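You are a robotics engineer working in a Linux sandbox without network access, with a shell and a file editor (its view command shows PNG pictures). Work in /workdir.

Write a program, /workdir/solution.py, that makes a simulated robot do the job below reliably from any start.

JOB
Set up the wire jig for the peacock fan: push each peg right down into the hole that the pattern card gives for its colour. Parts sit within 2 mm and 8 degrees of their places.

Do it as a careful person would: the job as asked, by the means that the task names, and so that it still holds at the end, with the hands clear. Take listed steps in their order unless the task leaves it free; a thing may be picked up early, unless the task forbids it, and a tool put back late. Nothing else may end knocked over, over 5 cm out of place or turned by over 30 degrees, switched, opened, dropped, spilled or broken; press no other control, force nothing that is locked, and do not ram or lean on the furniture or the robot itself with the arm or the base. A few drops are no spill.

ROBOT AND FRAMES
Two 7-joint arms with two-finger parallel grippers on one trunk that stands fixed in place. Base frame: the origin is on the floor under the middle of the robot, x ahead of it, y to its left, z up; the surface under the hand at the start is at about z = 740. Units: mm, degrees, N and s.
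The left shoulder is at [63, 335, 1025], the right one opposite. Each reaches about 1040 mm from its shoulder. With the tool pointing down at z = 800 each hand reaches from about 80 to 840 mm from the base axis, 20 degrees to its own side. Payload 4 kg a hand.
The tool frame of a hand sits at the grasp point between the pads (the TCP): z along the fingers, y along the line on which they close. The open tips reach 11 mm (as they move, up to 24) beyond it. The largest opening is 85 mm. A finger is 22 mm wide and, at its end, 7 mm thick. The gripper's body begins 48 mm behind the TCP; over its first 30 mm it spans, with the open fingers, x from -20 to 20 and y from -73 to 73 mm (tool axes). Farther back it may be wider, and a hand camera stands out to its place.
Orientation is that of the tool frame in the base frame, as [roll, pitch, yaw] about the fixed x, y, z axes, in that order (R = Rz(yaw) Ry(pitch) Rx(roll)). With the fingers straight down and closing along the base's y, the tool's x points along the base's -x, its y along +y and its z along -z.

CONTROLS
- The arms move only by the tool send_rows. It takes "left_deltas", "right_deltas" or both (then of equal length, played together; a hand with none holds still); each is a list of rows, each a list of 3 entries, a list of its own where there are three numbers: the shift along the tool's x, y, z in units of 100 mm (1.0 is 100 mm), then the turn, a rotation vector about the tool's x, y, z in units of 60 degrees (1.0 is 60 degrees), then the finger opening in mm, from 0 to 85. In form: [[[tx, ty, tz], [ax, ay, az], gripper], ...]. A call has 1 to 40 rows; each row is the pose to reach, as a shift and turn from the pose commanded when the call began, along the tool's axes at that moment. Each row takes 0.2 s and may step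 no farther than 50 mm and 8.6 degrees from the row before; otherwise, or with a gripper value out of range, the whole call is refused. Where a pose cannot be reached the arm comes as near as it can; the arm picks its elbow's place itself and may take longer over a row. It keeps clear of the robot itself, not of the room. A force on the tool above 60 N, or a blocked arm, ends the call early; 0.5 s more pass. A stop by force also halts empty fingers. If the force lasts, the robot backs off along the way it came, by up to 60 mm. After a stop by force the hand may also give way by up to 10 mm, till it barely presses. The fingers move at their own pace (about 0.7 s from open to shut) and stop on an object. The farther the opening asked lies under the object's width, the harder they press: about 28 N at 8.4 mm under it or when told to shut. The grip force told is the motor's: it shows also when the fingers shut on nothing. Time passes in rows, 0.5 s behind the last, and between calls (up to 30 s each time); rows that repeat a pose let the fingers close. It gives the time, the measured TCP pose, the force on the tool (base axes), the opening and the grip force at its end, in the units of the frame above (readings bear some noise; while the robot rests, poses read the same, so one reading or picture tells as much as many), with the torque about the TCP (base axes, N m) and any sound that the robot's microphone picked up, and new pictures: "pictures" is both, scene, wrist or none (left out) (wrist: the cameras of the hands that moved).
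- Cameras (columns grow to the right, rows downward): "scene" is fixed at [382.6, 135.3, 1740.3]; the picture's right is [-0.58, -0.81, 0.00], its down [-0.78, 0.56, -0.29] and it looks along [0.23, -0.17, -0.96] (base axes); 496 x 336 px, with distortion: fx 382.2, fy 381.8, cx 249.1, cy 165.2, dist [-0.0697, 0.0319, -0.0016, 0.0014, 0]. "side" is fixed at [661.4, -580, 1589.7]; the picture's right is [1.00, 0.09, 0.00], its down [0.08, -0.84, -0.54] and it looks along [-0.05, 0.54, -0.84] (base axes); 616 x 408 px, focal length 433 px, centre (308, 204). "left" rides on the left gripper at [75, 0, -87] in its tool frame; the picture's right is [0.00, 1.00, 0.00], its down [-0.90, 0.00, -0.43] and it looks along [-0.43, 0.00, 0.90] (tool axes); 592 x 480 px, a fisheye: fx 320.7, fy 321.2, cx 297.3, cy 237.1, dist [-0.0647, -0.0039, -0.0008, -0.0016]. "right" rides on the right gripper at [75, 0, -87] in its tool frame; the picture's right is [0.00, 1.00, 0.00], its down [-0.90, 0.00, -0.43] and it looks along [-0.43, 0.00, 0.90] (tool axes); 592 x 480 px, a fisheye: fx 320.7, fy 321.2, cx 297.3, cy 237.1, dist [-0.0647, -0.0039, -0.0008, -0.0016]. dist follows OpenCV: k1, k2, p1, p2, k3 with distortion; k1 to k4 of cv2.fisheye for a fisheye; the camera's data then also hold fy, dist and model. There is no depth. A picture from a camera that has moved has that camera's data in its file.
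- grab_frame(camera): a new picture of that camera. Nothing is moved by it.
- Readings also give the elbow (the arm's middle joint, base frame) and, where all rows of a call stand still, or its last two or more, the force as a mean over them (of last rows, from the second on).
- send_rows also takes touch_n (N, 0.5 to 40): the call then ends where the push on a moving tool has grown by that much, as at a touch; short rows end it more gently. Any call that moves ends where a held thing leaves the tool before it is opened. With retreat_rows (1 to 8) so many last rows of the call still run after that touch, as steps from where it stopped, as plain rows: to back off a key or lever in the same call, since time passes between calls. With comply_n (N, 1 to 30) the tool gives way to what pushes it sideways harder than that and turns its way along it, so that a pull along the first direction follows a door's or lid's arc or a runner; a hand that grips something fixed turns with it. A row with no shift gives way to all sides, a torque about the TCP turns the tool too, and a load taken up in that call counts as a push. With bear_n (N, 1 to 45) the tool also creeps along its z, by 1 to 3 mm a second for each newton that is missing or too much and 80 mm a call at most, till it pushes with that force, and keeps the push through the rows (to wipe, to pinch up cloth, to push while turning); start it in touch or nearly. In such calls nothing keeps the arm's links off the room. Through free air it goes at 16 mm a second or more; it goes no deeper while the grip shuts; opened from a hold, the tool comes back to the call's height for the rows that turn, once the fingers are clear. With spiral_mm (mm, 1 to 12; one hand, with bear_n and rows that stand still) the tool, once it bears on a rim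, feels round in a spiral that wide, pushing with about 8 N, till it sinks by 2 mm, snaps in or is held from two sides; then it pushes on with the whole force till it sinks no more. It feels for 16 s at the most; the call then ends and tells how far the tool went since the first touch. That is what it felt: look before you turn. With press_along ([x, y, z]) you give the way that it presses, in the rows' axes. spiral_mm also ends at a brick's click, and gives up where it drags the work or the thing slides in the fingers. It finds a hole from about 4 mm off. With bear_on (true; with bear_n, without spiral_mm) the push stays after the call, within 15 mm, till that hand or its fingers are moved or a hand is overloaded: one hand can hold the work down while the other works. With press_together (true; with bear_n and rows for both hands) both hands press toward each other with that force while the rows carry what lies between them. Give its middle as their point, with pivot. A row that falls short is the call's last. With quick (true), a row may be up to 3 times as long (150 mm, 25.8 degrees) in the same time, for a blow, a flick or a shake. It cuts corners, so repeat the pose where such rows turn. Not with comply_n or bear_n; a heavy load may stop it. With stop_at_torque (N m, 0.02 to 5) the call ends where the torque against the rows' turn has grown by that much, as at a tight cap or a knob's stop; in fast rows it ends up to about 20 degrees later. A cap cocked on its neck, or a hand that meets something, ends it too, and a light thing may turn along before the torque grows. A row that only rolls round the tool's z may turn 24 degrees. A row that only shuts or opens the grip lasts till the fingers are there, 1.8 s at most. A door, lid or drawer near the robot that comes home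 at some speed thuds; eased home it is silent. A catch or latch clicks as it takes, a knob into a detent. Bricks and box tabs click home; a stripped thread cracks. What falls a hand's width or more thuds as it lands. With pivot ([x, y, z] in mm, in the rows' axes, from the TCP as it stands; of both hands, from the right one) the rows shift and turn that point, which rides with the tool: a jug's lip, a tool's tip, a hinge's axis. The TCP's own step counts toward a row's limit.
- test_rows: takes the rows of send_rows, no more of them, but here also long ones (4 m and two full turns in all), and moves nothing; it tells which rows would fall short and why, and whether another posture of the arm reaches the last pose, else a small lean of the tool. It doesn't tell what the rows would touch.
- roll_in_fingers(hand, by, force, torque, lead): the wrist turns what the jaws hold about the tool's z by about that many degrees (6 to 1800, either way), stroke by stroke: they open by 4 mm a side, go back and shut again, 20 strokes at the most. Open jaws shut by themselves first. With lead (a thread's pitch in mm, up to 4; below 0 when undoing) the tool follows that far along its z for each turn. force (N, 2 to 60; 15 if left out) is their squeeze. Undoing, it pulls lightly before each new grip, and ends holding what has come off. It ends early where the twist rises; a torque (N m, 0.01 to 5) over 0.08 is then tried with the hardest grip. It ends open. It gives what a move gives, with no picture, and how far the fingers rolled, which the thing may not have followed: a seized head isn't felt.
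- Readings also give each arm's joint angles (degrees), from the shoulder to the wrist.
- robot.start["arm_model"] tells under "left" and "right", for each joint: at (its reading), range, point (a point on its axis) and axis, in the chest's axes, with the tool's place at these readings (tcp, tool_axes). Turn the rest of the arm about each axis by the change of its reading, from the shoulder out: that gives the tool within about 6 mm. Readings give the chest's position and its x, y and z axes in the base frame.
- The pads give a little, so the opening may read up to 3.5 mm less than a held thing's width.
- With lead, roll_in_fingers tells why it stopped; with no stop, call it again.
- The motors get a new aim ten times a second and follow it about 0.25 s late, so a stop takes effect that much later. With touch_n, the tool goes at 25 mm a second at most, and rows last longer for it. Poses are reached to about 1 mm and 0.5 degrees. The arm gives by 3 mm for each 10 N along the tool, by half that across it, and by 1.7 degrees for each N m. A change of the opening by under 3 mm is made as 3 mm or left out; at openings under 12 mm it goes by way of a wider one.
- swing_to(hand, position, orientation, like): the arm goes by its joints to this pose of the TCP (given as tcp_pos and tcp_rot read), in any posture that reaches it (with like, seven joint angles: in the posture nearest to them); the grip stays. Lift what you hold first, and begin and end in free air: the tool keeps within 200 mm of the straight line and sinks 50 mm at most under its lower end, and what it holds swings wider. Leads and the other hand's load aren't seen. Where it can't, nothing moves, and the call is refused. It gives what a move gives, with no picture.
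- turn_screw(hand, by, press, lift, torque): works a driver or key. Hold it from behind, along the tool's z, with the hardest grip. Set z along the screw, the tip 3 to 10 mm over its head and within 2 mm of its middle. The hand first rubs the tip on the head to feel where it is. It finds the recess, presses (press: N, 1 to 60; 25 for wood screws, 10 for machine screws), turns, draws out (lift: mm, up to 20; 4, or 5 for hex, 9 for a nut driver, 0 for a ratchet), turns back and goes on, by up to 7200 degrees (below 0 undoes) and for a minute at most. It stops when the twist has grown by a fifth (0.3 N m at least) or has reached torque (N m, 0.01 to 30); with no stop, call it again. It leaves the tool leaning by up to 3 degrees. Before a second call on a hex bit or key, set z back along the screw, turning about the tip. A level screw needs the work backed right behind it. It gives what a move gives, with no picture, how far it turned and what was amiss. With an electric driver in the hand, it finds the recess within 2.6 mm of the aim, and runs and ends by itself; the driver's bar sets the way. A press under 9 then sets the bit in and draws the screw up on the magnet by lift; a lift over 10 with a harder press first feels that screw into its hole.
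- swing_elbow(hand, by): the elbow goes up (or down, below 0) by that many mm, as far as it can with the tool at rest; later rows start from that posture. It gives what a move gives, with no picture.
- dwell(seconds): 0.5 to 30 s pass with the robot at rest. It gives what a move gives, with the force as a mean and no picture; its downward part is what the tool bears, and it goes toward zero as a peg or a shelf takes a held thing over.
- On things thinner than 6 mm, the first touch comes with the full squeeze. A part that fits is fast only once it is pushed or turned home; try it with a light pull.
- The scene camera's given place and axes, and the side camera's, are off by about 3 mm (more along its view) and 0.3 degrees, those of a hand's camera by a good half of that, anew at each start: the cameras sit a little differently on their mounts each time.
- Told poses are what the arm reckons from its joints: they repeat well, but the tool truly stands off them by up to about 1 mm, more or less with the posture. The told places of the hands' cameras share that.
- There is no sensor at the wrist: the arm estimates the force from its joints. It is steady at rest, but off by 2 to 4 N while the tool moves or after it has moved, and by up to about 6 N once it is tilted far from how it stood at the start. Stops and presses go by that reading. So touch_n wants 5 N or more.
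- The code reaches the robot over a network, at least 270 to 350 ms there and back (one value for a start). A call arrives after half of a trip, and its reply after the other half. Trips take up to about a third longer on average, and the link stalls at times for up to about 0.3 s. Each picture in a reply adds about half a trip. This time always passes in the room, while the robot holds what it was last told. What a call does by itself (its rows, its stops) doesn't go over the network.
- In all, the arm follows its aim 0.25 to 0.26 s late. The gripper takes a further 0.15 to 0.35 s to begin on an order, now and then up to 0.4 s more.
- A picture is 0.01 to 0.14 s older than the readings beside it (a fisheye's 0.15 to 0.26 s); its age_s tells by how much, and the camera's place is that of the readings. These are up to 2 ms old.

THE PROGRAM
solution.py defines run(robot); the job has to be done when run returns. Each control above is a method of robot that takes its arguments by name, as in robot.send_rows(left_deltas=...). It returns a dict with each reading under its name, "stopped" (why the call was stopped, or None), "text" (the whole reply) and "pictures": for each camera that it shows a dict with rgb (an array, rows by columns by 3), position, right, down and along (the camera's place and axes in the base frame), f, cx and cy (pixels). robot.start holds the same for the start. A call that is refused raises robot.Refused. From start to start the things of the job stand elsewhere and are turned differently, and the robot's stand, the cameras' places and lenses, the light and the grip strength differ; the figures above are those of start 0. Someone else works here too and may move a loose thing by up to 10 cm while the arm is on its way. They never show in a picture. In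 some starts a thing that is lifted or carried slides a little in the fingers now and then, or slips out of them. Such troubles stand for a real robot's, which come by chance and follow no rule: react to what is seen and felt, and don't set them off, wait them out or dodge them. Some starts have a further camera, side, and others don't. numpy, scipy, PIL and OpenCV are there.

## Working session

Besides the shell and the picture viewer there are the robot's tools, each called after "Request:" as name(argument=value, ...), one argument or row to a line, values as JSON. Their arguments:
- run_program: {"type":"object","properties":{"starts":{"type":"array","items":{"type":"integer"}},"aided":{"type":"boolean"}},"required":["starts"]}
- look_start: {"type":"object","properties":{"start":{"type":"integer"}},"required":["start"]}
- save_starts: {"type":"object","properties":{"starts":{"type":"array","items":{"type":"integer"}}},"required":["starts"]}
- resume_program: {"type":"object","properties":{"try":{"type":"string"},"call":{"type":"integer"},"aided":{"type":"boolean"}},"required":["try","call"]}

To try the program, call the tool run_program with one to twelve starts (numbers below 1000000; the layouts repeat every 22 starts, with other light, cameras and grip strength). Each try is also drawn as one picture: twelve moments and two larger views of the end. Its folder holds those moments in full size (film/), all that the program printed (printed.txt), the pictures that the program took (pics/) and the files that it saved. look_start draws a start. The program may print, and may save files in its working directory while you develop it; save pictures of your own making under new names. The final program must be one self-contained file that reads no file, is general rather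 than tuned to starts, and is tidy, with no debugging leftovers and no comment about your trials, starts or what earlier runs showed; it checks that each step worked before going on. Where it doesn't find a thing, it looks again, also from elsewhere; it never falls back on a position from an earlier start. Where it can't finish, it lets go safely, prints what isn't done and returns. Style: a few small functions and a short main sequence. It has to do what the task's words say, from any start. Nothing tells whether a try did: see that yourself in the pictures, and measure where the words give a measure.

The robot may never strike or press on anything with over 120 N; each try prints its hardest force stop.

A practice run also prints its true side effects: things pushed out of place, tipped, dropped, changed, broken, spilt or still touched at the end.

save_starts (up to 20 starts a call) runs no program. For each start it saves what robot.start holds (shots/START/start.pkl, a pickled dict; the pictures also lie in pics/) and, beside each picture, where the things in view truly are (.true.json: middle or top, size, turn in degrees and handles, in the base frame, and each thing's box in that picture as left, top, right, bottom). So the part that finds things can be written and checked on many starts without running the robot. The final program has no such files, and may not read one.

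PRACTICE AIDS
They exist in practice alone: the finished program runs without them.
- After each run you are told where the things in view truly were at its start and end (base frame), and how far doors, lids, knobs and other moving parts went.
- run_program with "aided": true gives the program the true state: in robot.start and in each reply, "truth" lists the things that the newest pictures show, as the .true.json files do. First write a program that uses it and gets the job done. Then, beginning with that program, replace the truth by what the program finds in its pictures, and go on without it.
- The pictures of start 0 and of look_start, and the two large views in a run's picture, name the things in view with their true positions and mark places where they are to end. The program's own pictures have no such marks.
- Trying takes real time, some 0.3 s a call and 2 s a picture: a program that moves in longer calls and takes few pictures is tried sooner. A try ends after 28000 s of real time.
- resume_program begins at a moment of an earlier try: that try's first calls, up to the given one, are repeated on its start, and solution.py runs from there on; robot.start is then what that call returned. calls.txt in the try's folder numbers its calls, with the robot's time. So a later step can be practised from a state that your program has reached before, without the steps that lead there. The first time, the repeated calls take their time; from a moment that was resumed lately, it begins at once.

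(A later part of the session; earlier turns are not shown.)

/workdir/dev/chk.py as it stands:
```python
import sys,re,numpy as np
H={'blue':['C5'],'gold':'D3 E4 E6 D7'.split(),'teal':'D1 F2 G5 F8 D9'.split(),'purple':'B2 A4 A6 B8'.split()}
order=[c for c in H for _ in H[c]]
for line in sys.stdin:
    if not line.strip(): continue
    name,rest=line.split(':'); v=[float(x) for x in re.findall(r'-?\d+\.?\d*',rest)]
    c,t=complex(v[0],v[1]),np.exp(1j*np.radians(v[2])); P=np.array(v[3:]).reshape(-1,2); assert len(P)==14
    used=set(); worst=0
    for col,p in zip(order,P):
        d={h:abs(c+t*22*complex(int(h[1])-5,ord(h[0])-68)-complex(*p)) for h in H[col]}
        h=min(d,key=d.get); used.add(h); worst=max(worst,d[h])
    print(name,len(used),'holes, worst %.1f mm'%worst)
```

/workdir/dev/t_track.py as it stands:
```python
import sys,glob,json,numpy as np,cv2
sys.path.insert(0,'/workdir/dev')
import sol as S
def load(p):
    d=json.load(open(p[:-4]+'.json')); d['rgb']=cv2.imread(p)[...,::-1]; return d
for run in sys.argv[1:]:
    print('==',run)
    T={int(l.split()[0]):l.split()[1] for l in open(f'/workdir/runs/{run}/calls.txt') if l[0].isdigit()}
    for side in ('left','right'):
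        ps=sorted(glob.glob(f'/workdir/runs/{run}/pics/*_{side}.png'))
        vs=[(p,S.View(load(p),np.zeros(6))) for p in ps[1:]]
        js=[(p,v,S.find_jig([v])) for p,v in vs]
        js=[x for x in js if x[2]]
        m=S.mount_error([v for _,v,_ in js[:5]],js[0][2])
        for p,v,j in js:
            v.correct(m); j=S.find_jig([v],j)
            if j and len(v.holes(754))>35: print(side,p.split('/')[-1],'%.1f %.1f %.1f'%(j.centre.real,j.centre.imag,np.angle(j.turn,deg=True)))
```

```bash
cd /workdir && timeout 500 python3 dev/t_track.py 015_start61 | sort -k2,2 | awk '{printf "%s %s %s %s | ", $2,$3,$4,$5; if(NR%3==0)print ""}'
```

```text
014_left.png 684.9 -14.3 -90.0 | 015_start61    | 017_left.png 685.3 -14.3 -90.0 | 
019_left.png 685.1 -14.3 -90.0 | 022_left.png 685.2 -14.4 -90.0 | 026_right.png 685.7 -13.5 -90.0 | 
028_right.png 685.3 -13.1 -90.1 | 031_right.png 685.4 -13.4 -90.0 | 033_right.png 685.6 -13.2 -90.1 | 
042_left.png 685.4 -14.7 -90.0 | 053_right.png 686.0 -13.0 -90.0 | 060_left.png 684.9 -15.3 -90.0 | 
062_left.png 684.9 -15.1 -90.0 | 064_left.png 684.8 -14.4 -90.0 | 074_left.png 685.1 -14.5 -90.0 | 
087_left.png 684.9 -14.4 -90.0 | 136_left.png 685.1 -15.0 -90.0 | 138_left.png 685.2 -14.5 -90.0 | 
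140_left.png 685.1 -14.8 -90.0 | 149_left.png 684.8 -14.7 -90.0 | 163_left.png 683.7 -14.4 -89.7 | 
167_right.png 684.7 -13.3 -89.8 | 169_right.png 685.0 -12.9 -89.8 | 171_right.png 684.6 -13.4 -89.8 | 
180_right.png 684.2 -13.0 -89.8 | 191_right.png 684.5 -12.6 -89.8 | 193_right.png 685.0 -12.7 -89.8 | 
195_right.png 684.9 -13.5 -89.8 | 197_right.png 684.6 -13.4 -89.9 | 206_right.png 684.4 -13.5 -89.8 | 
218_right.png 684.3 -12.9 -89.8 | 222_left.png 683.5 -14.7 -89.8 | 224_left.png 683.7 -14.4 -89.7 | 
226_left.png 683.6 -14.2 -89.8 | 235_left.png 683.8 -14.1 -89.7 | 245_left.png 683.6 -14.1 -89.7 | 
248_left.png 683.8 -14.6 -89.7 | 250_left.png 683.6 -15.2 -89.8 | 252_left.png 684.0 -15.6 -89.8 | 
260_left.png 683.9 -14.1 -89.7 | 271_left.png 683.9 -14.0 -89.7 | 273_left.png 684.1 -14.4 -89.7 | 
275_left.png 683.9 -14.4 -89.7 | 277_left.png 683.7 -14.6 -89.7 | 286_left.png 683.7 -14.1 -89.8 | 
297_left.png 683.7 -14.2 -89.7 | 299_left.png 683.1 -14.6 -89.7 | 301_left.png 683.7 -14.4 -89.8 | 
303_left.png 683.8 -14.1 -89.8 | 312_left.png 683.9 -14.0 -89.7 | 323_left.png 683.7 -14.0 -89.7 | 
368_left.png 684.0 -14.4 -89.8 | 370_left.png 683.9 -14.3 -89.7 | 372_left.png 684.1 -15.1 -89.7 | 
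381_left.png 683.9 -13.9 -89.7 | 393_left.png 683.1 -14.2 -89.5 | 397_right.png 684.4 -13.0 -89.7 | 
399_right.png 683.5 -13.2 -89.5 | 401_right.png 684.2 -13.1 -89.6 | 409_right.png 684.0 -12.9 -89.6 | 
420_right.png 683.8 -12.8 -89.6 | 423_right.png 683.9 -13.9 -89.5 | 425_right.png 684.4 -13.0 -89.6 | 
427_right.png 684.2 -13.4 -89.8 | 435_right.png 683.6 -13.1 -89.6 | 448_right.png 683.9 -12.6 -89.6 | 
450_right.png 683.6 -13.7 -89.6 | 452_right.png 683.6 -13.2 -89.5 | 470_left.png 683.8 -13.8 -89.6 | 
479_right.png 684.7 -12.4 -89.6 | 484_right.png 684.0 -13.2 -89.5 | 486_right.png 684.0 -13.4 -89.6 | 
525_right.png 683.6 -12.7 -89.5 | 527_right.png 684.1 -13.4 -89.6 | 529_right.png 683.9 -13.2 -89.4 | 
537_right.png 683.6 -13.4 -89.6 | 548_right.png 683.9 -12.8 -89.6 | 550_right.png 684.4 -12.4 -89.5 | 
552_right.png 684.0 -12.8 -89.5 | 554_right.png 684.0 -13.4 -89.6 | 589_right.png 684.2 -13.0 -89.5 | 
591_right.png 684.3 -13.1 -89.5 | 593_right.png 684.0 -13.0 -89.4 | 602_right.png 684.0 -13.1 -89.6 | 
612_right.png 684.0 -12.8 -89.6 | 614_right.png 684.4 -11.7 -89.5 | 616_right.png 684.0 -13.6 -89.6 | 
618_right.png 684.2 -13.2 -89.6 | 635_left.png 683.8 -14.4 -89.4 | 644_right.png 684.0 -12.5 -89.6 | 
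670_right.png 684.0 -13.1 -89.5 | 672_right.png 683.9 -13.6 -89.6 | 674_right.png 683.9 -13.2 -89.5 | 
682_right.png 683.6 -13.1 -89.6 | 700_left.png 683.5 -13.6 -89.5 | 709_right.png 684.0 -12.6 -89.5 | 
```

```bash
cd /workdir && sed -n '600,625p' runs/015_start64/calls.txt | tr '\n' ';'; echo; ls runs/015_start64/pics/*.png | sed 's#.*/##' | awk -F_ '$1>=590 && $1<=670' | tr '\n' ' '; echo;  ls runs/015_start61/pics/*.png | sed 's#.*/##' | awk -F_ '($1>=135 && $1<=170)||($1>=365&&$1<=400)' | tr '\n' ' '; python3 - <<'E'
import cv2,numpy as np,glob
def g(run,n): 
    p=glob.glob(f'/workdir/runs/015_start{run}/pics/{n:03d}_*.png')[0]; im=cv2.imread(p); cv2.putText(im,f'{run}:{n}',(10,25),0,0.8,(0,255,255),2); return im
rows=[[g(64,641),g(64,649),g(64,662)],[g(61,140),g(61,149),g(61,163)]]
cv2.imwrite('/workdir/tmp/jigshift.png',np.vstack([np.hstack(r) for r in rows]))
E
```

```text
600 1100.0 s send_rows;601 1101.6 s send_rows;602 1104.3 s send_rows;603 1105.8 s send_rows;604 1106.9 s send_rows;605 1109.2 s send_rows;606 1109.5 s grab_frame;607 1110.8 s send_rows;608 1113.5 s send_rows;609 1113.8 s grab_frame;610 1116.1 s send_rows;611 1116.4 s grab_frame;612 1120.3 s send_rows;613 1120.6 s grab_frame;614 1123.6 s send_rows;615 1124.8 s send_rows;616 1127.8 s send_rows;617 1129.7 s send_rows;618 1131.3 s send_rows;619 1132.5 s send_rows;620 1136.1 s send_rows;621 1139.0 s send_rows;622 1141.2 s send_rows;623 1143.1 s send_rows;624 1144.5 s send_rows;625 1146.7 s send_rows;
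594_right.png 596_right.png 598_right.png 600_right.png 615_right.png 617_right.png 619_right.png 637_right.png 639_right.png 641_right.png 649_right.png 662_right.png 665_right.png 667_right.png 669_right.png 
136_left.png 138_left.png 140_left.png 149_left.png 163_left.png 167_right.png 169_right.png 368_left.png 370_left.png 372_left.png 381_left.png 393_left.png 397_right.png 399_right.png 
```

View /workdir/tmp/jigshift.png

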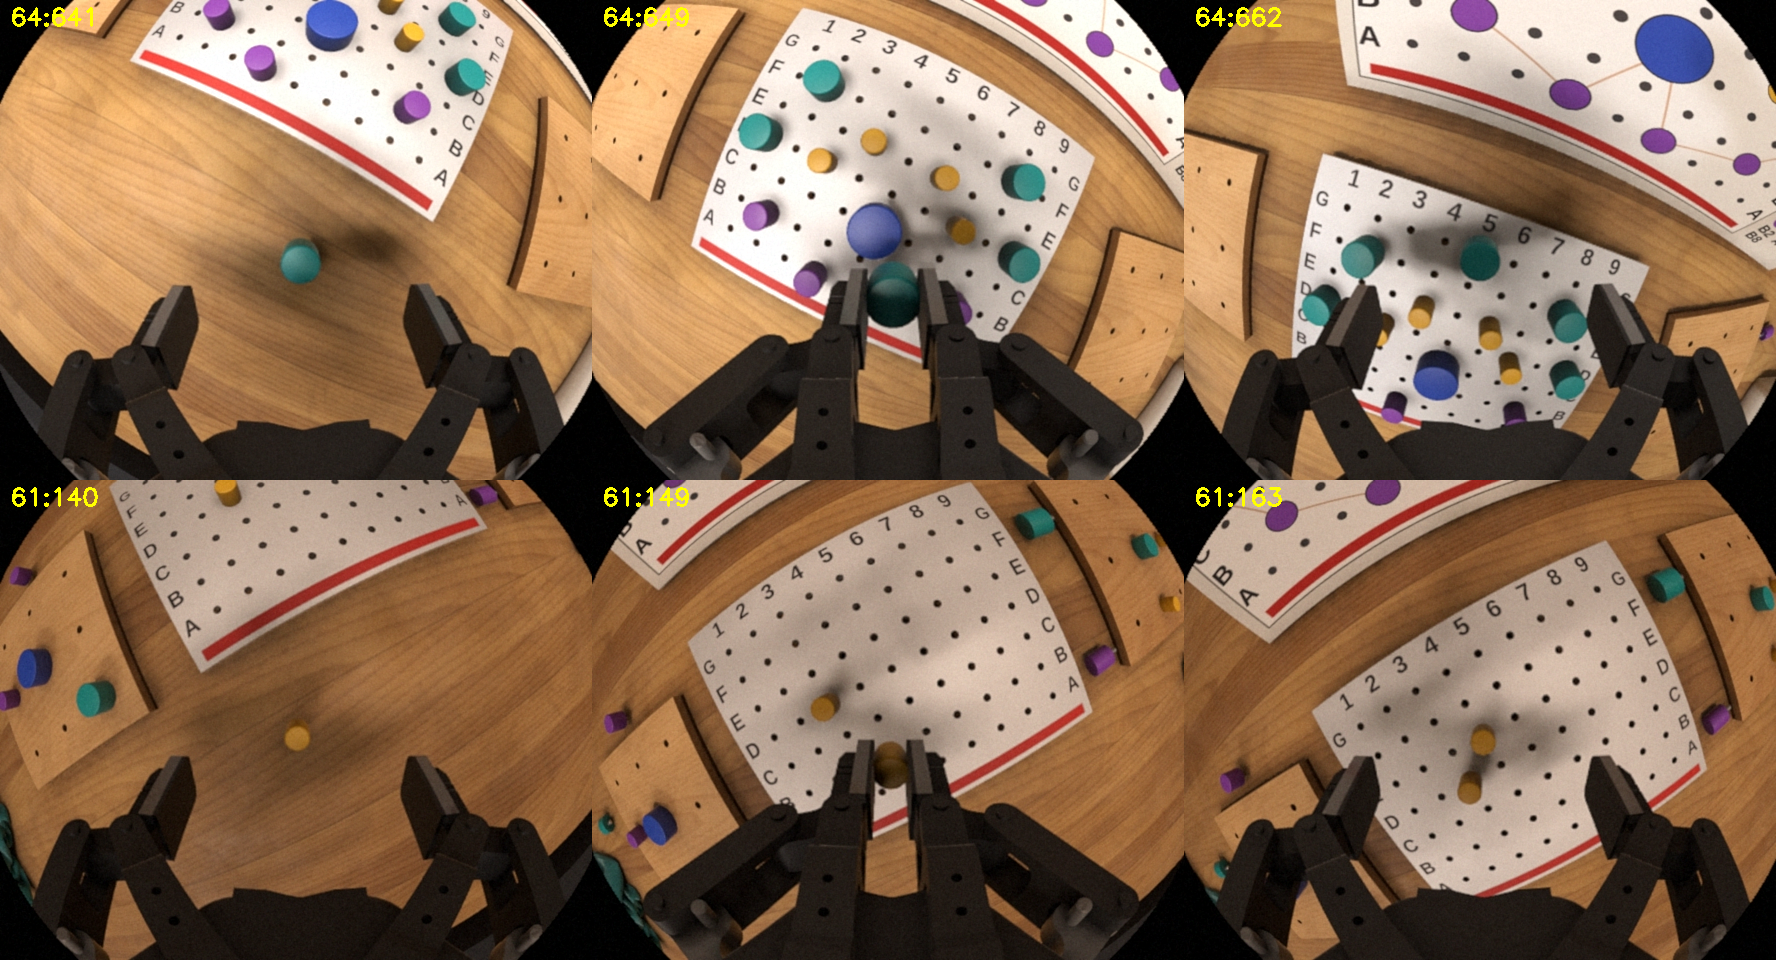

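Request:
run_program(
  starts=[65,68,69,70,71,72,73,74,75,76,77],
  aided=false,
)

```text
start 65: the program ran to its end; ended at 919 s after 500 calls; force stops 0; side effects: none; picture: runs/016_start65/film.png
truly, at the start (base frame, mm): wire jig middle [685.0, 35.0, 747.0], turned -90.0 degrees; jig peg middle [685.0, 285.0, 762.0], turned 90.0 degrees; jig peg middle [702.0, 374.0, 756.0], turned -75.0 degrees; jig peg middle [741.0, 194.0, 756.0], turned -114.0 degrees; jig peg middle [696.0, -325.0, 747.0], turned -179.0 degrees; jig peg middle [630.0, -215.0, 762.0], turned 90.0 degrees; jig peg middle [630.0, 233.0, 762.0], turned 90.0 degrees; jig peg middle [770.0, 435.0, 751.0], turned -68.0 degrees; jig peg middle [740.0, -163.0, 762.0], turned 90.0 degrees; jig peg middle [685.0, -215.0, 762.0], turned 90.0 degrees; jig peg middle [630.0, -267.0, 762.0], turned 90.0 degrees; jig peg middle [740.0, 285.0, 762.0], turned 90.0 degrees; jig peg middle [685.0, 337.0, 762.0], turned 90.0 degrees; jig peg middle [637.0, -125.0, 756.0], turned 128.0 degrees; jig peg middle [740.0, -267.0, 762.0], turned 90.0 degrees; teal t-shirt middle [627.0, 581.0, 766.0], its own corners (two of the hem, then the upper outer ends) [[604.0, 636.0, 746.0], [650.0, 610.0, 742.0], [593.0, 571.0, 741.0], [773.0, 582.0, 747.0]], the middle of its top edge [665.0, 541.0, 742.0], 20% lying open
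truly, at the end (base frame, mm): wire jig middle [685.0, 35.0, 747.0], turned -90.0 degrees; jig peg middle [663.0, 35.0, 760.0], turned 68.0 degrees; jig peg middle [685.0, 79.0, 760.0], turned -100.0 degrees; jig peg middle [707.0, 57.0, 760.0], turned -121.0 degrees; jig peg middle [707.0, 14.0, 760.0], turned -15.0 degrees; jig peg middle [685.0, -8.0, 760.0], turned 106.0 degrees; jig peg middle [729.0, 101.0, 760.0], turned 76.0 degrees; jig peg middle [685.0, 123.0, 760.0], turned 26.0 degrees; jig peg middle [751.0, 36.0, 760.0], turned 105.0 degrees; jig peg middle [685.0, -53.0, 760.0], turned 112.0 degrees; jig peg middle [729.0, -30.0, 760.0], turned 104.0 degrees; jig peg middle [619.0, 57.0, 760.0], turned 68.0 degrees; jig peg middle [641.0, 101.0, 760.0], turned 68.0 degrees; jig peg middle [641.0, -31.0, 760.0], turned 135.0 degrees; jig peg middle [619.0, 13.0, 760.0], turned 112.0 degrees; small basket middle [593.0, -490.0, 770.0], turned -90.0 degrees
Done: all 14 pegs are set.

start 68: the program ran to its end; ended at 1162 s after 631 calls; force stops 0; side effects: none; picture: runs/016_start68/film.png
truly, at the start (base frame, mm): wire jig middle [596.0, -65.0, 747.0], turned 4.0 degrees; jig peg middle [635.0, 185.0, 762.0], turned 90.0 degrees; jig peg middle [542.0, 226.0, 756.0], turned -35.0 degrees; jig peg middle [663.0, 96.0, 756.0], turned 83.0 degrees; jig peg middle [635.0, -367.0, 762.0], turned 90.0 degrees; jig peg middle [580.0, -315.0, 762.0], turned 90.0 degrees; jig peg middle [580.0, 133.0, 762.0], turned 90.0 degrees; jig peg middle [711.0, 276.0, 756.0], turned -146.0 degrees; jig peg middle [703.0, -182.0, 751.0], turned 6.0 degrees; jig peg middle [635.0, -315.0, 762.0], turned 90.0 degrees; jig peg middle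 [485.0, -394.0, 756.0], turned 10.0 degrees; jig peg middle [690.0, 185.0, 762.0], turned 90.0 degrees; jig peg middle [650.0, 313.0, 748.0], turned 174.0 degrees; jig peg middle [570.0, -191.0, 748.0], turned -179.0 degrees; jig peg middle [729.0, -396.0, 756.0], turned 143.0 degrees; peg block middle [635.0, -315.0, 748.0], turned -90.0 degrees
truly, at the end (base frame, mm): wire jig middle [596.0, -65.0, 747.0], turned 4.0 degrees; jig peg middle [598.0, -87.0, 760.0], turned 67.0 degrees; jig peg middle [617.0, -41.0, 760.0], turned -65.0 degrees; jig peg middle [640.0, -62.0, 760.0], turned 68.0 degrees; jig peg middle [572.0, -45.0, 760.0], turned 119.0 degrees; jig peg middle [552.0, -68.0, 760.0], turned 120.0 degrees; jig peg middle [659.0, -16.0, 760.0], turned 82.0 degrees; jig peg middle [591.0, 1.0, 760.0], turned -168.0 degrees; jig peg middle [527.0, -26.0, 760.0], turned -153.0 degrees; jig peg middle [684.0, -58.0, 760.0], turned 112.0 degrees; jig peg middle [509.0, -72.0, 760.0], turned -81.0 degrees; jig peg middle [665.0, -104.0, 760.0], turned 67.0 degrees; jig peg middle [623.0, -129.0, 760.0], turned 135.0 degrees; jig peg middle [534.0, -114.0, 760.0], turned 103.0 degrees; jig peg middle [579.0, -132.0, 760.0], turned 173.0 degrees; teal t-shirt middle [577.0, 481.0, 766.0], its own corners (two of the hem, then the upper outer ends) [[554.0, 536.0, 746.0], [601.0, 510.0, 742.0], [543.0, 471.0, 741.0], [723.0, 482.0, 747.0]], the middle of its top edge [615.0, 441.0, 742.0], 20% lying open
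Looking again: the teal peg is no longer where it was.
Done: all 14 pegs are set.

start 69: the program ran to its end; ended at 1027 s after 571 calls; force stops 0; side effects: none; picture: runs/016_start69/film.png
truly, at the start (base frame, mm): wire jig middle [635.0, 85.0, 747.0], turned -90.0 degrees; jig peg middle [635.0, 335.0, 762.0], turned 90.0 degrees; jig peg middle [580.0, 387.0, 762.0], turned 90.0 degrees; jig peg middle [681.0, 235.0, 747.0], turned 8.0 degrees; jig peg middle [638.0, -214.0, 762.0], turned 85.0 degrees; jig peg middle [543.0, -179.0, 756.0], turned 136.0 degrees; jig peg middle [580.0, 283.0, 762.0], turned 90.0 degrees; jig peg middle [690.0, 387.0, 762.0], turned 90.0 degrees; jig peg middle [702.0, -116.0, 762.0], turned 85.0 degrees; jig peg middle [643.0, -163.0, 762.0], turned 85.0 degrees; jig peg middle [583.0, -209.0, 762.0], turned 85.0 degrees; jig peg middle [690.0, 335.0, 762.0], turned 90.0 degrees; jig peg middle [571.0, 431.0, 748.0], turned 5.0 degrees; jig peg middle [587.0, -61.0, 748.0], turned -174.0 degrees; jig peg middle [700.0, -286.0, 748.0], turned -14.0 degrees; peg block middle [635.0, 335.0, 748.0], turned -90.0 degrees
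truly, at the end (base frame, mm): wire jig middle [633.0, 84.0, 747.0], turned -90.0 degrees; jig peg middle [612.0, 84.0, 760.0], turned 68.0 degrees; jig peg middle [634.0, 128.0, 760.0], turned 59.0 degrees; jig peg middle [656.0, 106.0, 760.0], turned 159.0 degrees; jig peg middle [655.0, 62.0, 760.0], turned 99.0 degrees; jig peg middle [633.0, 40.0, 760.0], turned 152.0 degrees; jig peg middle [678.0, 149.0, 760.0], turned 83.0 degrees; jig peg middle [634.0, 171.0, 760.0], turned 67.0 degrees; jig peg middle [700.0, 83.0, 760.0], turned 92.0 degrees; jig peg middle [633.0, -4.0, 760.0], turned 100.0 degrees; jig peg middle [677.0, 17.0, 760.0], turned 100.0 degrees; jig peg middle [590.0, 150.0, 760.0], turned 68.0 degrees; jig peg middle [568.0, 106.0, 760.0], turned 166.0 degrees; jig peg middle [589.0, 18.0, 760.0], turned 45.0 degrees; jig peg middle [567.0, 62.0, 760.0], turned 144.0 degrees; small basket middle [543.0, -440.0, 770.0], turned -90.0 degrees
Done: all 14 pegs are set.

start 70: the program ran to its end; ended at 919 s after 524 calls; force stops 0; side effects: none; picture: runs/016_start70/film.png
truly, at the start (base frame, mm): wire jig middle [685.0, -15.0, 747.0], turned -90.0 degrees; jig peg middle [685.0, 235.0, 762.0], turned 90.0 degrees; jig peg middle [690.0, 325.0, 756.0], turned -141.0 degrees; jig peg middle [728.0, 144.0, 756.0], turned -95.0 degrees; jig peg middle [697.0, -315.0, 762.0], turned 86.0 degrees; jig peg middle [646.0, -259.0, 762.0], turned 86.0 degrees; jig peg middle [629.0, 144.0, 756.0], turned 64.0 degrees; jig peg middle [740.0, 287.0, 762.0], turned 90.0 degrees; jig peg middle [731.0, -164.0, 751.0], turned -179.0 degrees; jig peg middle [701.0, -263.0, 762.0], turned 86.0 degrees; jig peg middle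 [633.0, -367.0, 751.0], turned 174.0 degrees; jig peg middle [816.0, 249.0, 748.0], turned 91.0 degrees; jig peg middle [685.0, 287.0, 762.0], turned 90.0 degrees; jig peg middle [650.0, -207.0, 762.0], turned 86.0 degrees; jig peg middle [752.0, -319.0, 762.0], turned 86.0 degrees; peg block middle [701.0, -263.0, 748.0], turned -94.0 degrees
truly, at the end (base frame, mm): wire jig middle [685.0, -15.0, 747.0], turned -90.0 degrees; jig peg middle [663.0, -15.0, 760.0], turned 67.0 degrees; jig peg middle [685.0, 29.0, 760.0], turned 166.0 degrees; jig peg middle [707.0, 7.0, 760.0], turned -110.0 degrees; jig peg middle [707.0, -37.0, 760.0], turned 108.0 degrees; jig peg middle [685.0, -59.0, 760.0], turned 101.0 degrees; jig peg middle [729.0, 51.0, 760.0], turned 57.0 degrees; jig peg middle [685.0, 73.0, 760.0], turned 75.0 degrees; jig peg middle [751.0, -15.0, 760.0], turned 141.0 degrees; jig peg middle [729.0, -81.0, 760.0], turned 101.0 degrees; jig peg middle [685.0, -103.0, 760.0], turned -59.0 degrees; jig peg middle [619.0, 7.0, 760.0], turned -3.0 degrees; jig peg middle [641.0, 51.0, 760.0], turned 75.0 degrees; jig peg middle [641.0, -81.0, 760.0], turned 93.0 degrees; jig peg middle [619.0, -37.0, 760.0], turned 115.0 degrees; small basket middle [593.0, -540.0, 770.0], turned -90.0 degrees
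Done: all 14 pegs are set.

start 71: the program ran to its end; ended at 1019 s after 553 calls; force stops 0; side effects: none; picture: runs/016_start71/film.png
truly, at the start (base frame, mm): wire jig middle [685.0, -15.0, 747.0], turned -90.0 degrees; jig peg middle [685.0, 235.0, 762.0], turned 90.0 degrees; jig peg middle [593.0, 262.0, 756.0], turned -163.0 degrees; jig peg middle [740.0, 183.0, 762.0], turned 90.0 degrees; jig peg middle [714.0, -351.0, 762.0], turned 87.0 degrees; jig peg middle [662.0, -296.0, 762.0], turned 87.0 degrees; jig peg middle [618.0, 124.0, 756.0], turned 11.0 degrees; jig peg middle [825.0, 276.0, 751.0], turned -88.0 degrees; jig peg middle [767.0, -174.0, 756.0], turned -24.0 degrees; jig peg middle [717.0, -299.0, 762.0], turned 87.0 degrees; jig peg middle [659.0, -348.0, 762.0], turned 87.0 degrees; jig peg middle [740.0, 235.0, 762.0], turned 90.0 degrees; jig peg middle [685.0, 287.0, 762.0], turned 90.0 degrees; jig peg middle [665.0, -244.0, 762.0], turned 87.0 degrees; jig peg middle [769.0, -355.0, 762.0], turned 87.0 degrees; peg block middle [685.0, 235.0, 748.0], turned -90.0 degrees
truly, at the end (base frame, mm): wire jig middle [685.0, -15.0, 747.0], turned -90.0 degrees; jig peg middle [663.0, -15.0, 760.0], turned 67.0 degrees; jig peg middle [685.0, 29.0, 760.0], turned -178.0 degrees; jig peg middle [707.0, 7.0, 760.0], turned 74.0 degrees; jig peg middle [707.0, -37.0, 760.0], turned 108.0 degrees; jig peg middle [685.0, -59.0, 760.0], turned 108.0 degrees; jig peg middle [729.0, 51.0, 760.0], turned -24.0 degrees; jig peg middle [685.0, 73.0, 760.0], turned -140.0 degrees; jig peg middle [751.0, -15.0, 760.0], turned -17.0 degrees; jig peg middle [685.0, -103.0, 760.0], turned 109.0 degrees; jig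 peg middle [729.0, -81.0, 760.0], turned 109.0 degrees; jig peg middle [619.0, 7.0, 760.0], turned 68.0 degrees; jig peg middle [641.0, 51.0, 760.0], turned 75.0 degrees; jig peg middle [641.0, -81.0, 760.0], turned 102.0 degrees; jig peg middle [619.0, -37.0, 760.0], turned 116.0 degrees; small basket middle [593.0, -540.0, 770.0], turned -90.0 degrees
Looking again: the teal peg is not where it was seen.
Done: all 14 pegs are set.

start 72: the program ran to its end; ended at 1320 s after 738 calls; force stops 0; side effects: none; picture: runs/016_start72/film.png
truly, at the start (base frame, mm): wire jig middle [635.0, -15.0, 747.0], turned -90.0 degrees; jig peg middle [632.0, 216.0, 762.0], turned 95.0 degrees; jig peg middle [573.0, 263.0, 762.0], turned 95.0 degrees; jig peg middle [692.0, 169.0, 762.0], turned 95.0 degrees; jig peg middle [635.0, -317.0, 762.0], turned 90.0 degrees; jig peg middle [580.0, -265.0, 762.0], turned 90.0 degrees; jig peg middle [582.0, 159.0, 762.0], turned 95.0 degrees; jig peg middle [682.0, 273.0, 762.0], turned 95.0 degrees; jig peg middle [687.0, -150.0, 751.0], turned 179.0 degrees; jig peg middle [635.0, -265.0, 762.0], turned 90.0 degrees; jig peg middle [509.0, -298.0, 751.0], turned -34.0 degrees; jig peg middle [687.0, 221.0, 762.0], turned 95.0 degrees; jig peg middle [651.0, 325.0, 749.0], turned 6.0 degrees; jig peg middle [580.0, -213.0, 762.0], turned 90.0 degrees; jig peg middle [739.0, -382.0, 748.0], turned -152.0 degrees; peg block middle [635.0, -265.0, 748.0], turned -90.0 degrees
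truly, at the end (base frame, mm): wire jig middle [635.0, -15.0, 747.0], turned -90.0 degrees; jig peg middle [613.0, -15.0, 760.0], turned 81.0 degrees; jig peg middle [635.0, 29.0, 760.0], turned 72.0 degrees; jig peg middle [657.0, 7.0, 760.0], turned 81.0 degrees; jig peg middle [657.0, -37.0, 760.0], turned 120.0 degrees; jig peg middle [635.0, -59.0, 760.0], turned 103.0 degrees; jig peg middle [679.0, 51.0, 760.0], turned 88.0 degrees; jig peg middle [635.0, 73.0, 760.0], turned 72.0 degrees; jig peg middle [635.0, -103.0, 760.0], turned 145.0 degrees; jig peg middle [701.0, -15.0, 760.0], turned -90.0 degrees; jig peg middle [679.0, -81.0, 760.0], turned 104.0 degrees; jig peg middle [591.0, 51.0, 760.0], turned 72.0 degrees; jig peg middle [569.0, 7.0, 760.0], turned -128.0 degrees; jig peg middle [591.0, -81.0, 760.0], turned 98.0 degrees; jig peg middle [569.0, -37.0, 760.0], turned -163.0 degrees; peg block middle [635.0, -264.0, 748.0], turned -90.0 degrees
Looking again: the purple peg is no longer where it was.
Looking again: the peg slipped out.
Looking again: the peg slipped out.
Looking again: the peg slipped out.
Done: all 14 pegs are set.

start 73: the program ran to its end; ended at 1313 s after 727 calls; force stops 0; side effects: none; picture: runs/016_start73/film.png
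truly, at the start (base frame, mm): wire jig middle [685.0, -15.0, 747.0], turned -90.0 degrees; jig peg middle [690.0, 214.0, 762.0], turned 95.0 degrees; jig peg middle [584.0, 275.0, 747.0], turned 97.0 degrees; jig peg middle [750.0, 167.0, 762.0], turned 95.0 degrees; jig peg middle [685.0, -317.0, 762.0], turned 90.0 degrees; jig peg middle [630.0, -265.0, 762.0], turned 90.0 degrees; jig peg middle [640.0, 157.0, 762.0], turned 95.0 degrees; jig peg middle [799.0, 254.0, 751.0], turned -85.0 degrees; jig peg middle [791.0, -221.0, 751.0], turned -91.0 degrees; jig peg middle [685.0, -265.0, 762.0], turned 90.0 degrees; jig peg middle [630.0, -317.0, 762.0], turned 90.0 degrees; jig peg middle [745.0, 219.0, 762.0], turned 95.0 degrees; jig peg middle [678.0, 321.0, 756.0], turned -96.0 degrees; jig peg middle [593.0, -187.0, 756.0], turned 22.0 degrees; jig peg middle [785.0, -386.0, 749.0], turned 1.0 degrees; peg block middle [690.0, 214.0, 748.0], turned -85.0 degrees
truly, at the end (base frame, mm): wire jig middle [685.0, -15.0, 747.0], turned -90.0 degrees; jig peg middle [663.0, -15.0, 760.0], turned 73.0 degrees; jig peg middle [707.0, 7.0, 760.0], turned 160.0 degrees; jig peg middle [685.0, 29.0, 760.0], turned 95.0 degrees; jig peg middle [707.0, -37.0, 760.0], turned 112.0 degrees; jig peg middle [685.0, -59.0, 760.0], turned 104.0 degrees; jig peg middle [729.0, 51.0, 760.0], turned 88.0 degrees; jig peg middle [685.0, 73.0, 760.0], turned 159.0 degrees; jig peg middle [751.0, -15.0, 760.0], turned -21.0 degrees; jig peg middle [685.0, -103.0, 760.0], turned 104.0 degrees; jig peg middle [729.0, -81.0, 760.0], turned 113.0 degrees; jig peg middle [619.0, 7.0, 760.0], turned 73.0 degrees; jig peg middle [641.0, 51.0, 760.0], turned -118.0 degrees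; jig peg middle [641.0, -81.0, 760.0], turned 30.0 degrees; jig peg middle [619.0, -37.0, 760.0], turned -161.0 degrees; small basket middle [593.0, -540.0, 770.0], turned -90.0 degrees
Looking again: the gold peg did not go into D3.
Looking again: the purple peg is not where it was seen.
Done: all 14 pegs are set.

start 74: the program ran to its end; ended at 1142 s after 644 calls; force stops 0; side effects: none; picture: runs/016_start74/film.png
truly, at the start (base frame, mm): wire jig middle [697.0, 47.0, 747.0], turned 104.0 degrees; jig peg middle [695.0, 286.0, 762.0], turned 86.0 degrees; jig peg middle [592.0, 344.0, 747.0], turned 87.0 degrees; jig peg middle [746.0, 230.0, 762.0], turned 86.0 degrees; jig peg middle [703.0, -305.0, 756.0], turned 32.0 degrees; jig peg middle [630.0, -215.0, 762.0], turned 90.0 degrees; jig peg middle [636.0, 239.0, 762.0], turned 86.0 degrees; jig peg middle [754.0, 334.0, 762.0], turned 86.0 degrees; jig peg middle [799.0, -150.0, 751.0], turned 91.0 degrees; jig peg middle [685.0, -215.0, 762.0], turned 90.0 degrees; jig peg middle [554.0, -290.0, 751.0], turned -88.0 degrees; jig peg middle [750.0, 282.0, 762.0], turned 86.0 degrees; jig peg middle [704.0, 392.0, 748.0], turned 3.0 degrees; jig peg middle [631.0, -124.0, 756.0], turned -126.0 degrees; jig peg middle [792.0, -236.0, 748.0], turned -90.0 degrees; small basket middle [593.0, -490.0, 770.0], turned -90.0 degrees
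truly, at the end (base frame, mm): wire jig middle [697.0, 47.0, 747.0], turned 104.0 degrees; jig peg middle [719.0, 53.0, 760.0], turned 60.0 degrees; jig peg middle [671.0, 63.0, 760.0], turned 118.0 degrees; jig peg middle [686.0, 90.0, 760.0], turned 71.0 degrees; jig peg middle [681.0, 20.0, 760.0], turned 25.0 degrees; jig peg middle [708.0, 4.0, 760.0], turned 106.0 degrees; jig peg middle [676.0, 132.0, 760.0], turned 78.0 degrees; jig peg middle [639.0, 100.0, 760.0], turned 63.0 degrees; jig peg middle [633.0, 31.0, 760.0], turned 139.0 degrees; jig peg middle [718.0, -39.0, 760.0], turned 105.0 degrees; jig peg middle [670.0, -28.0, 760.0], turned 57.0 degrees; jig peg middle [724.0, 121.0, 760.0], turned 79.0 degrees; jig peg middle [756.0, 84.0, 760.0], turned -147.0 degrees; jig peg middle [756.0, -7.0, 760.0], turned -127.0 degrees; jig peg middle [767.0, 41.0, 760.0], turned -87.0 degrees; small basket middle [593.0, -490.0, 770.0], turned -90.0 degrees
Looking again: the fingers missed the gold peg.
Done: all 14 pegs are set.

start 75: the program ran to its end; ended at 976 s after 557 calls; force stops 0; side effects: none; picture: runs/016_start75/film.png
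truly, at the start (base frame, mm): wire jig middle [685.0, -15.0, 747.0], turned -90.0 degrees; jig peg middle [691.0, 220.0, 762.0], turned 95.0 degrees; jig peg middle [627.0, 325.0, 756.0], turned 158.0 degrees; jig peg middle [750.0, 172.0, 762.0], turned 95.0 degrees; jig peg middle [691.0, -354.0, 756.0], turned 145.0 degrees; jig peg middle [630.0, -265.0, 762.0], turned 90.0 degrees; jig peg middle [640.0, 163.0, 762.0], turned 95.0 degrees; jig peg middle [741.0, 276.0, 762.0], turned 95.0 degrees; jig peg middle [805.0, -210.0, 751.0], turned 84.0 degrees; jig peg middle [685.0, -265.0, 762.0], turned 90.0 degrees; jig peg middle [592.0, -292.0, 756.0], turned 174.0 degrees; jig peg middle [746.0, 224.0, 762.0], turned 95.0 degrees; jig peg middle [686.0, 271.0, 762.0], turned 95.0 degrees; jig peg middle [578.0, -197.0, 748.0], turned -90.0 degrees; jig peg middle [783.0, -309.0, 748.0], turned 97.0 degrees; peg block middle [685.0, -265.0, 748.0], turned -90.0 degrees
truly, at the end (base frame, mm): wire jig middle [685.0, -15.0, 747.0], turned -90.0 degrees; jig peg middle [663.0, -15.0, 760.0], turned 72.0 degrees; jig peg middle [685.0, 29.0, 760.0], turned 135.0 degrees; jig peg middle [707.0, 7.0, 760.0], turned 80.0 degrees; jig peg middle [707.0, -37.0, 760.0], turned 169.0 degrees; jig peg middle [685.0, -59.0, 760.0], turned 105.0 degrees; jig peg middle [729.0, 51.0, 760.0], turned 87.0 degrees; jig peg middle [685.0, 73.0, 760.0], turned 72.0 degrees; jig peg middle [751.0, -15.0, 760.0], turned -167.0 degrees; jig peg middle [685.0, -103.0, 760.0], turned 104.0 degrees; jig peg middle [729.0, -81.0, 760.0], turned -170.0 degrees; jig peg middle [619.0, 7.0, 760.0], turned 71.0 degrees; jig peg middle [641.0, 51.0, 760.0], turned 80.0 degrees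; jig peg middle [641.0, -81.0, 760.0], turned -139.0 degrees; jig peg middle [619.0, -37.0, 760.0], turned 147.0 degrees; small basket middle [593.0, -540.0, 770.0], turned -90.0 degrees
Looking again: the fingers missed the purple peg.
Done: all 14 pegs are set.

start 76: the program ran to its end; ended at 970 s after 556 calls; force stops 0; side effects: none; picture: runs/016_start76/film.png
truly, at the start (base frame, mm): wire jig middle [635.0, -65.0, 747.0], turned -90.0 degrees; jig peg middle [621.0, 171.0, 762.0], turned 90.0 degrees; jig peg middle [547.0, 274.0, 756.0], turned 123.0 degrees; jig peg middle [676.0, 119.0, 762.0], turned 90.0 degrees; jig peg middle [624.0, -415.0, 747.0], turned -176.0 degrees; jig peg middle [541.0, -296.0, 756.0], turned 87.0 degrees; jig peg middle [566.0, 119.0, 762.0], turned 90.0 degrees; jig peg middle [723.0, 253.0, 756.0], turned -165.0 degrees; jig peg middle [690.0, -263.0, 762.0], turned 90.0 degrees; jig peg middle [635.0, -315.0, 762.0], turned 90.0 degrees; jig peg middle [580.0, -367.0, 762.0], turned 90.0 degrees; jig peg middle [676.0, 171.0, 762.0], turned 90.0 degrees; jig peg middle [652.0, 272.0, 756.0], turned 46.0 degrees; jig peg middle [563.0, -226.0, 756.0], turned 144.0 degrees; jig peg middle [727.0, -373.0, 756.0], turned -29.0 degrees; peg block middle [635.0, -315.0, 748.0], turned -90.0 degrees
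truly, at the end (base frame, mm): wire jig middle [635.0, -65.0, 747.0], turned -90.0 degrees; jig peg middle [613.0, -65.0, 760.0], turned 67.0 degrees; jig peg middle [635.0, -21.0, 760.0], turned 101.0 degrees; jig peg middle [657.0, -43.0, 760.0], turned 83.0 degrees; jig peg middle [635.0, -109.0, 760.0], turned -37.0 degrees; jig peg middle [657.0, -87.0, 760.0], turned 103.0 degrees; jig peg middle [679.0, 1.0, 760.0], turned 83.0 degrees; jig peg middle [635.0, 23.0, 760.0], turned 173.0 degrees; jig peg middle [635.0, -153.0, 760.0], turned 97.0 degrees; jig peg middle [701.0, -65.0, 760.0], turned -21.0 degrees; jig peg middle [679.0, -131.0, 760.0], turned 105.0 degrees; jig peg middle [569.0, -43.0, 760.0], turned 67.0 degrees; jig peg middle [591.0, 1.0, 760.0], turned 24.0 degrees; jig peg middle [591.0, -131.0, 760.0], turned 152.0 degrees; jig peg middle [569.0, -87.0, 760.0], turned -13.0 degrees; teal t-shirt middle [577.0, 480.0, 766.0], its own corners (two of the hem, then the upper outer ends) [[554.0, 535.0, 746.0], [601.0, 510.0, 742.0], [543.0, 471.0, 741.0], [723.0, 482.0, 747.0]], the middle of its top edge [615.0, 441.0, 742.0], 20% lying open
Looking again: the gold peg is no longer where it was.
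Looking again: the peg slipped out.
Done: all 14 pegs are set.

start 77: the program ran to its end; ended at 1446 s after 787 calls; force stops 0; side effects: none; picture: runs/016_start77/film.png
truly, at the start (base frame, mm): wire jig middle [617.0, 23.0, 747.0], turned -153.0 degrees; jig peg middle [648.0, 301.0, 762.0], turned 94.0 degrees; jig peg middle [589.0, 348.0, 762.0], turned 94.0 degrees; jig peg middle [707.0, 253.0, 762.0], turned 94.0 degrees; jig peg middle [652.0, -304.0, 756.0], turned -75.0 degrees; jig peg middle [580.0, -215.0, 762.0], turned 90.0 degrees; jig peg middle [597.0, 245.0, 762.0], turned 94.0 degrees; jig peg middle [761.0, 352.0, 751.0], turned 145.0 degrees; jig peg middle [690.0, -163.0, 762.0], turned 90.0 degrees; jig peg middle [635.0, -215.0, 762.0], turned 90.0 degrees; jig peg middle [574.0, -344.0, 751.0], turned -180.0 degrees; jig peg middle [703.0, 305.0, 762.0], turned 94.0 degrees; jig peg middle [644.0, 353.0, 762.0], turned 94.0 degrees; jig peg middle [537.0, -185.0, 748.0], turned 92.0 degrees; jig peg middle [692.0, -334.0, 748.0], turned 172.0 degrees; peg block middle [648.0, 301.0, 748.0], turned -86.0 degrees
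truly, at the end (base frame, mm): wire jig middle [617.0, 23.0, 747.0], turned -153.0 degrees; jig peg middle [607.0, 43.0, 760.0], turned 64.0 degrees; jig peg middle [657.0, 43.0, 760.0], turned 72.0 degrees; jig peg middle [647.0, 14.0, 760.0], turned 19.0 degrees; jig peg middle [578.0, 4.0, 760.0], turned -143.0 degrees; jig peg middle [607.0, -6.0, 760.0], turned 104.0 degrees; jig peg middle [696.0, 63.0, 760.0], turned 171.0 degrees; jig peg middle [696.0, 14.0, 760.0], turned 12.0 degrees; jig peg middle [578.0, -46.0, 760.0], turned 105.0 degrees; jig peg middle [646.0, -35.0, 760.0], turned 105.0 degrees; jig peg middle [539.0, -16.0, 760.0], turned 7.0 degrees; jig peg middle [607.0, 92.0, 760.0], turned 65.0 degrees; jig peg middle [656.0, 92.0, 760.0], turned 72.0 degrees; jig peg middle [538.0, 33.0, 760.0], turned -99.0 degrees; jig peg middle [568.0, 72.0, 760.0], turned -153.0 degrees; small basket middle [543.0, -490.0, 770.0], turned -90.0 degrees
Looking again: the peg slipped out.
Looking again: the peg slipped out.
Looking again: the teal peg is no longer where it was.
Done: all 14 pegs are set.
```

```bash
cd /workdir && python3 dev/chk.py <<'E'
65: 685 35 -90  663 35 685 79 707 57 707 14 685 -8 729 101 685 123 751 36 685 -53 729 -30 619 57 641 101 641 -31 619 13
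68: 596 -65 4  598 -87 617 -41 640 -62 572 -45 552 -68 659 -16 591 1 527 -26 684 -58 509 -72 665 -104 623 -129 534 -114 579 -132
69: 633 84 -90  612 84 634 128 656 106 655 62 633 40 678 149 634 171 700 83 633 -4 677 17 590 150 568 106 589 18 567 62
70: 685 -15 -90  663 -15 685 29 707 7 707 -37 685 -59 729 51 685 73 751 -15 729 -81 685 -103 619 7 641 51 641 -81 619 -37
71: 685 -15 -90  663 -15 685 29 707 7 707 -37 685 -59 729 51 685 73 751 -15 685 -103 729 -81 619 7 641 51 641 -81 619 -37
72: 635 -15 -90  613 -15 635 29 657 7 657 -37 635 -59 679 51 635 73 635 -103 701 -15 679 -81 591 51 569 7 591 -81 569 -37
73: 685 -15 -90  663 -15 707 7 685 29 707 -37 685 -59 729 51 685 73 751 -15 685 -103 729 -81 619 7 641 51 641 -81 619 -37
74: 697 47 104  719 53 671 63 686 90 681 20 708 4 676 132 639 100 633 31 718 -39 670 -28 724 121 756 84 756 -7 767 41
75: 685 -15 -90  663 -15 685 29 707 7 707 -37 685 -59 729 51 685 73 751 -15 685 -103 729 -81 619 7 641 51 641 -81 619 -37
76: 635 -65 -90  613 -65 635 -21 657 -43 635 -109 657 -87 679 1 635 23 635 -153 701 -65 679 -131 569 -43 591 1 591 -131 569 -87
77: 617 23 -153  607 43 657 43 647 14 578 4 607 -6 696 63 696 14 578 -46 646 -35 539 -16 607 92 656 92 538 33 568 72
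E
for d in runs/015_* runs/016_*; do cmp -s solution.py $d/solution.py || echo "differs: $d"; done; echo "compared $(ls -d runs/015_* runs/016_* | wc -l) tries"
for k in "slipped out" "did not go into" "fingers missed" "where it was" "Done: all 14"; do echo "$k: $(cat runs/01[56]_*/printed.txt | grep -c "$k") times in $(grep -l "$k" runs/01[56]_*/printed.txt | wc -l) tries"; done
grep -nE "open\(|pickle|imwrite|imread|truth|np\.load|np\.save" solution.py || echo "no file access or truth use"
```

```text
65 14 holes, worst 1.0 mm
68 14 holes, worst 1.2 mm
69 14 holes, worst 1.4 mm
70 14 holes, worst 0.0 mm
71 14 holes, worst 0.0 mm
72 14 holes, worst 0.0 mm
73 14 holes, worst 0.0 mm
74 14 holes, worst 0.9 mm
75 14 holes, worst 0.0 mm
76 14 holes, worst 0.0 mm
77 14 holes, worst 1.3 mm
compared 23 tries
slipped out: 12 times in 7 tries
did not go into: 3 times in 3 tries
fingers missed: 3 times in 3 tries
where it was: 7 times in 7 tries
Done: all 14: 23 times in 23 tries
no file access or truth use
```

View /workdir/runs/016_start77/film.png

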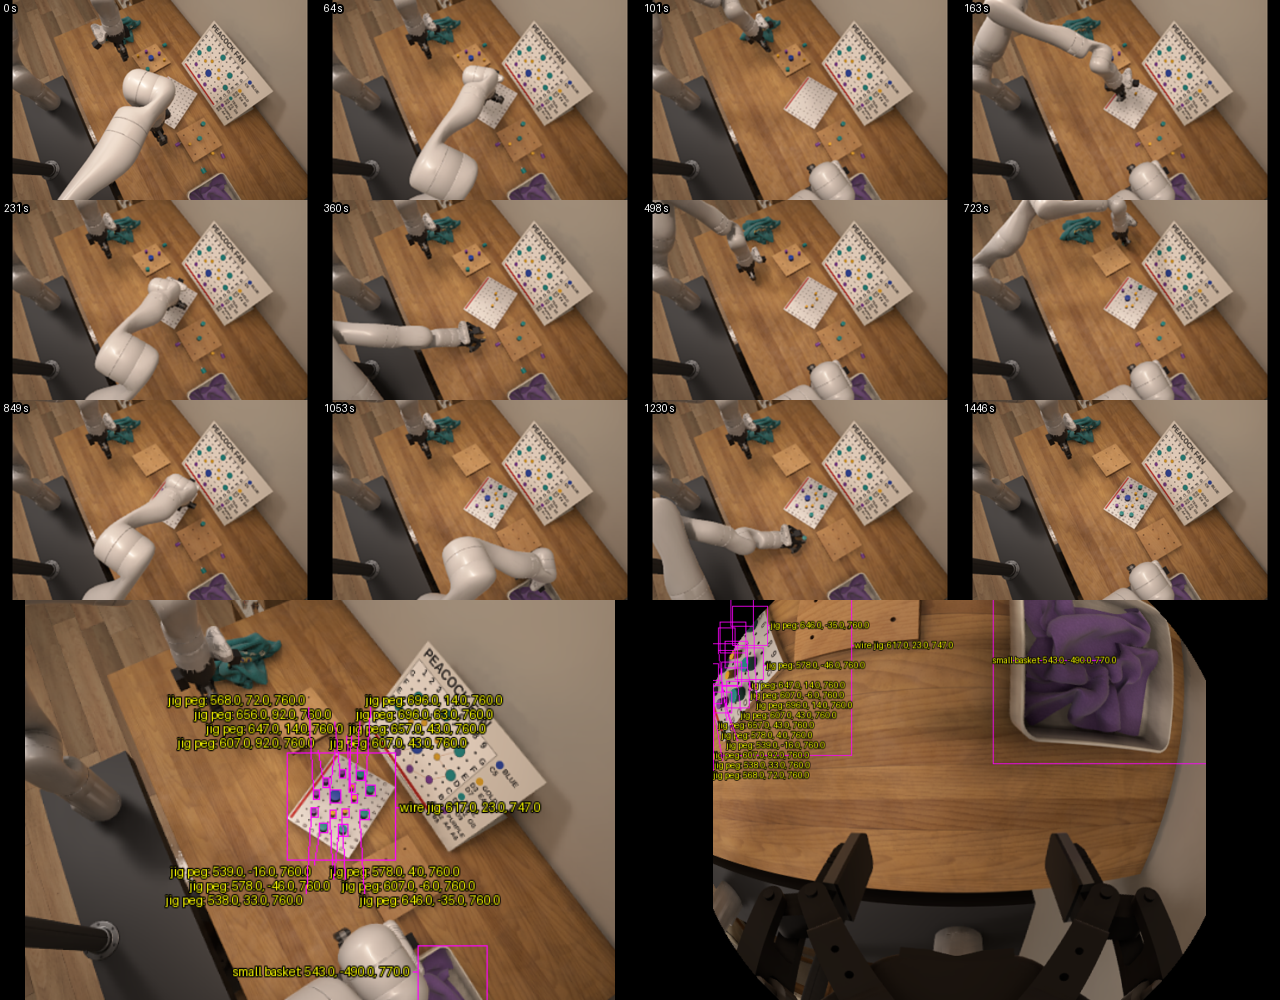

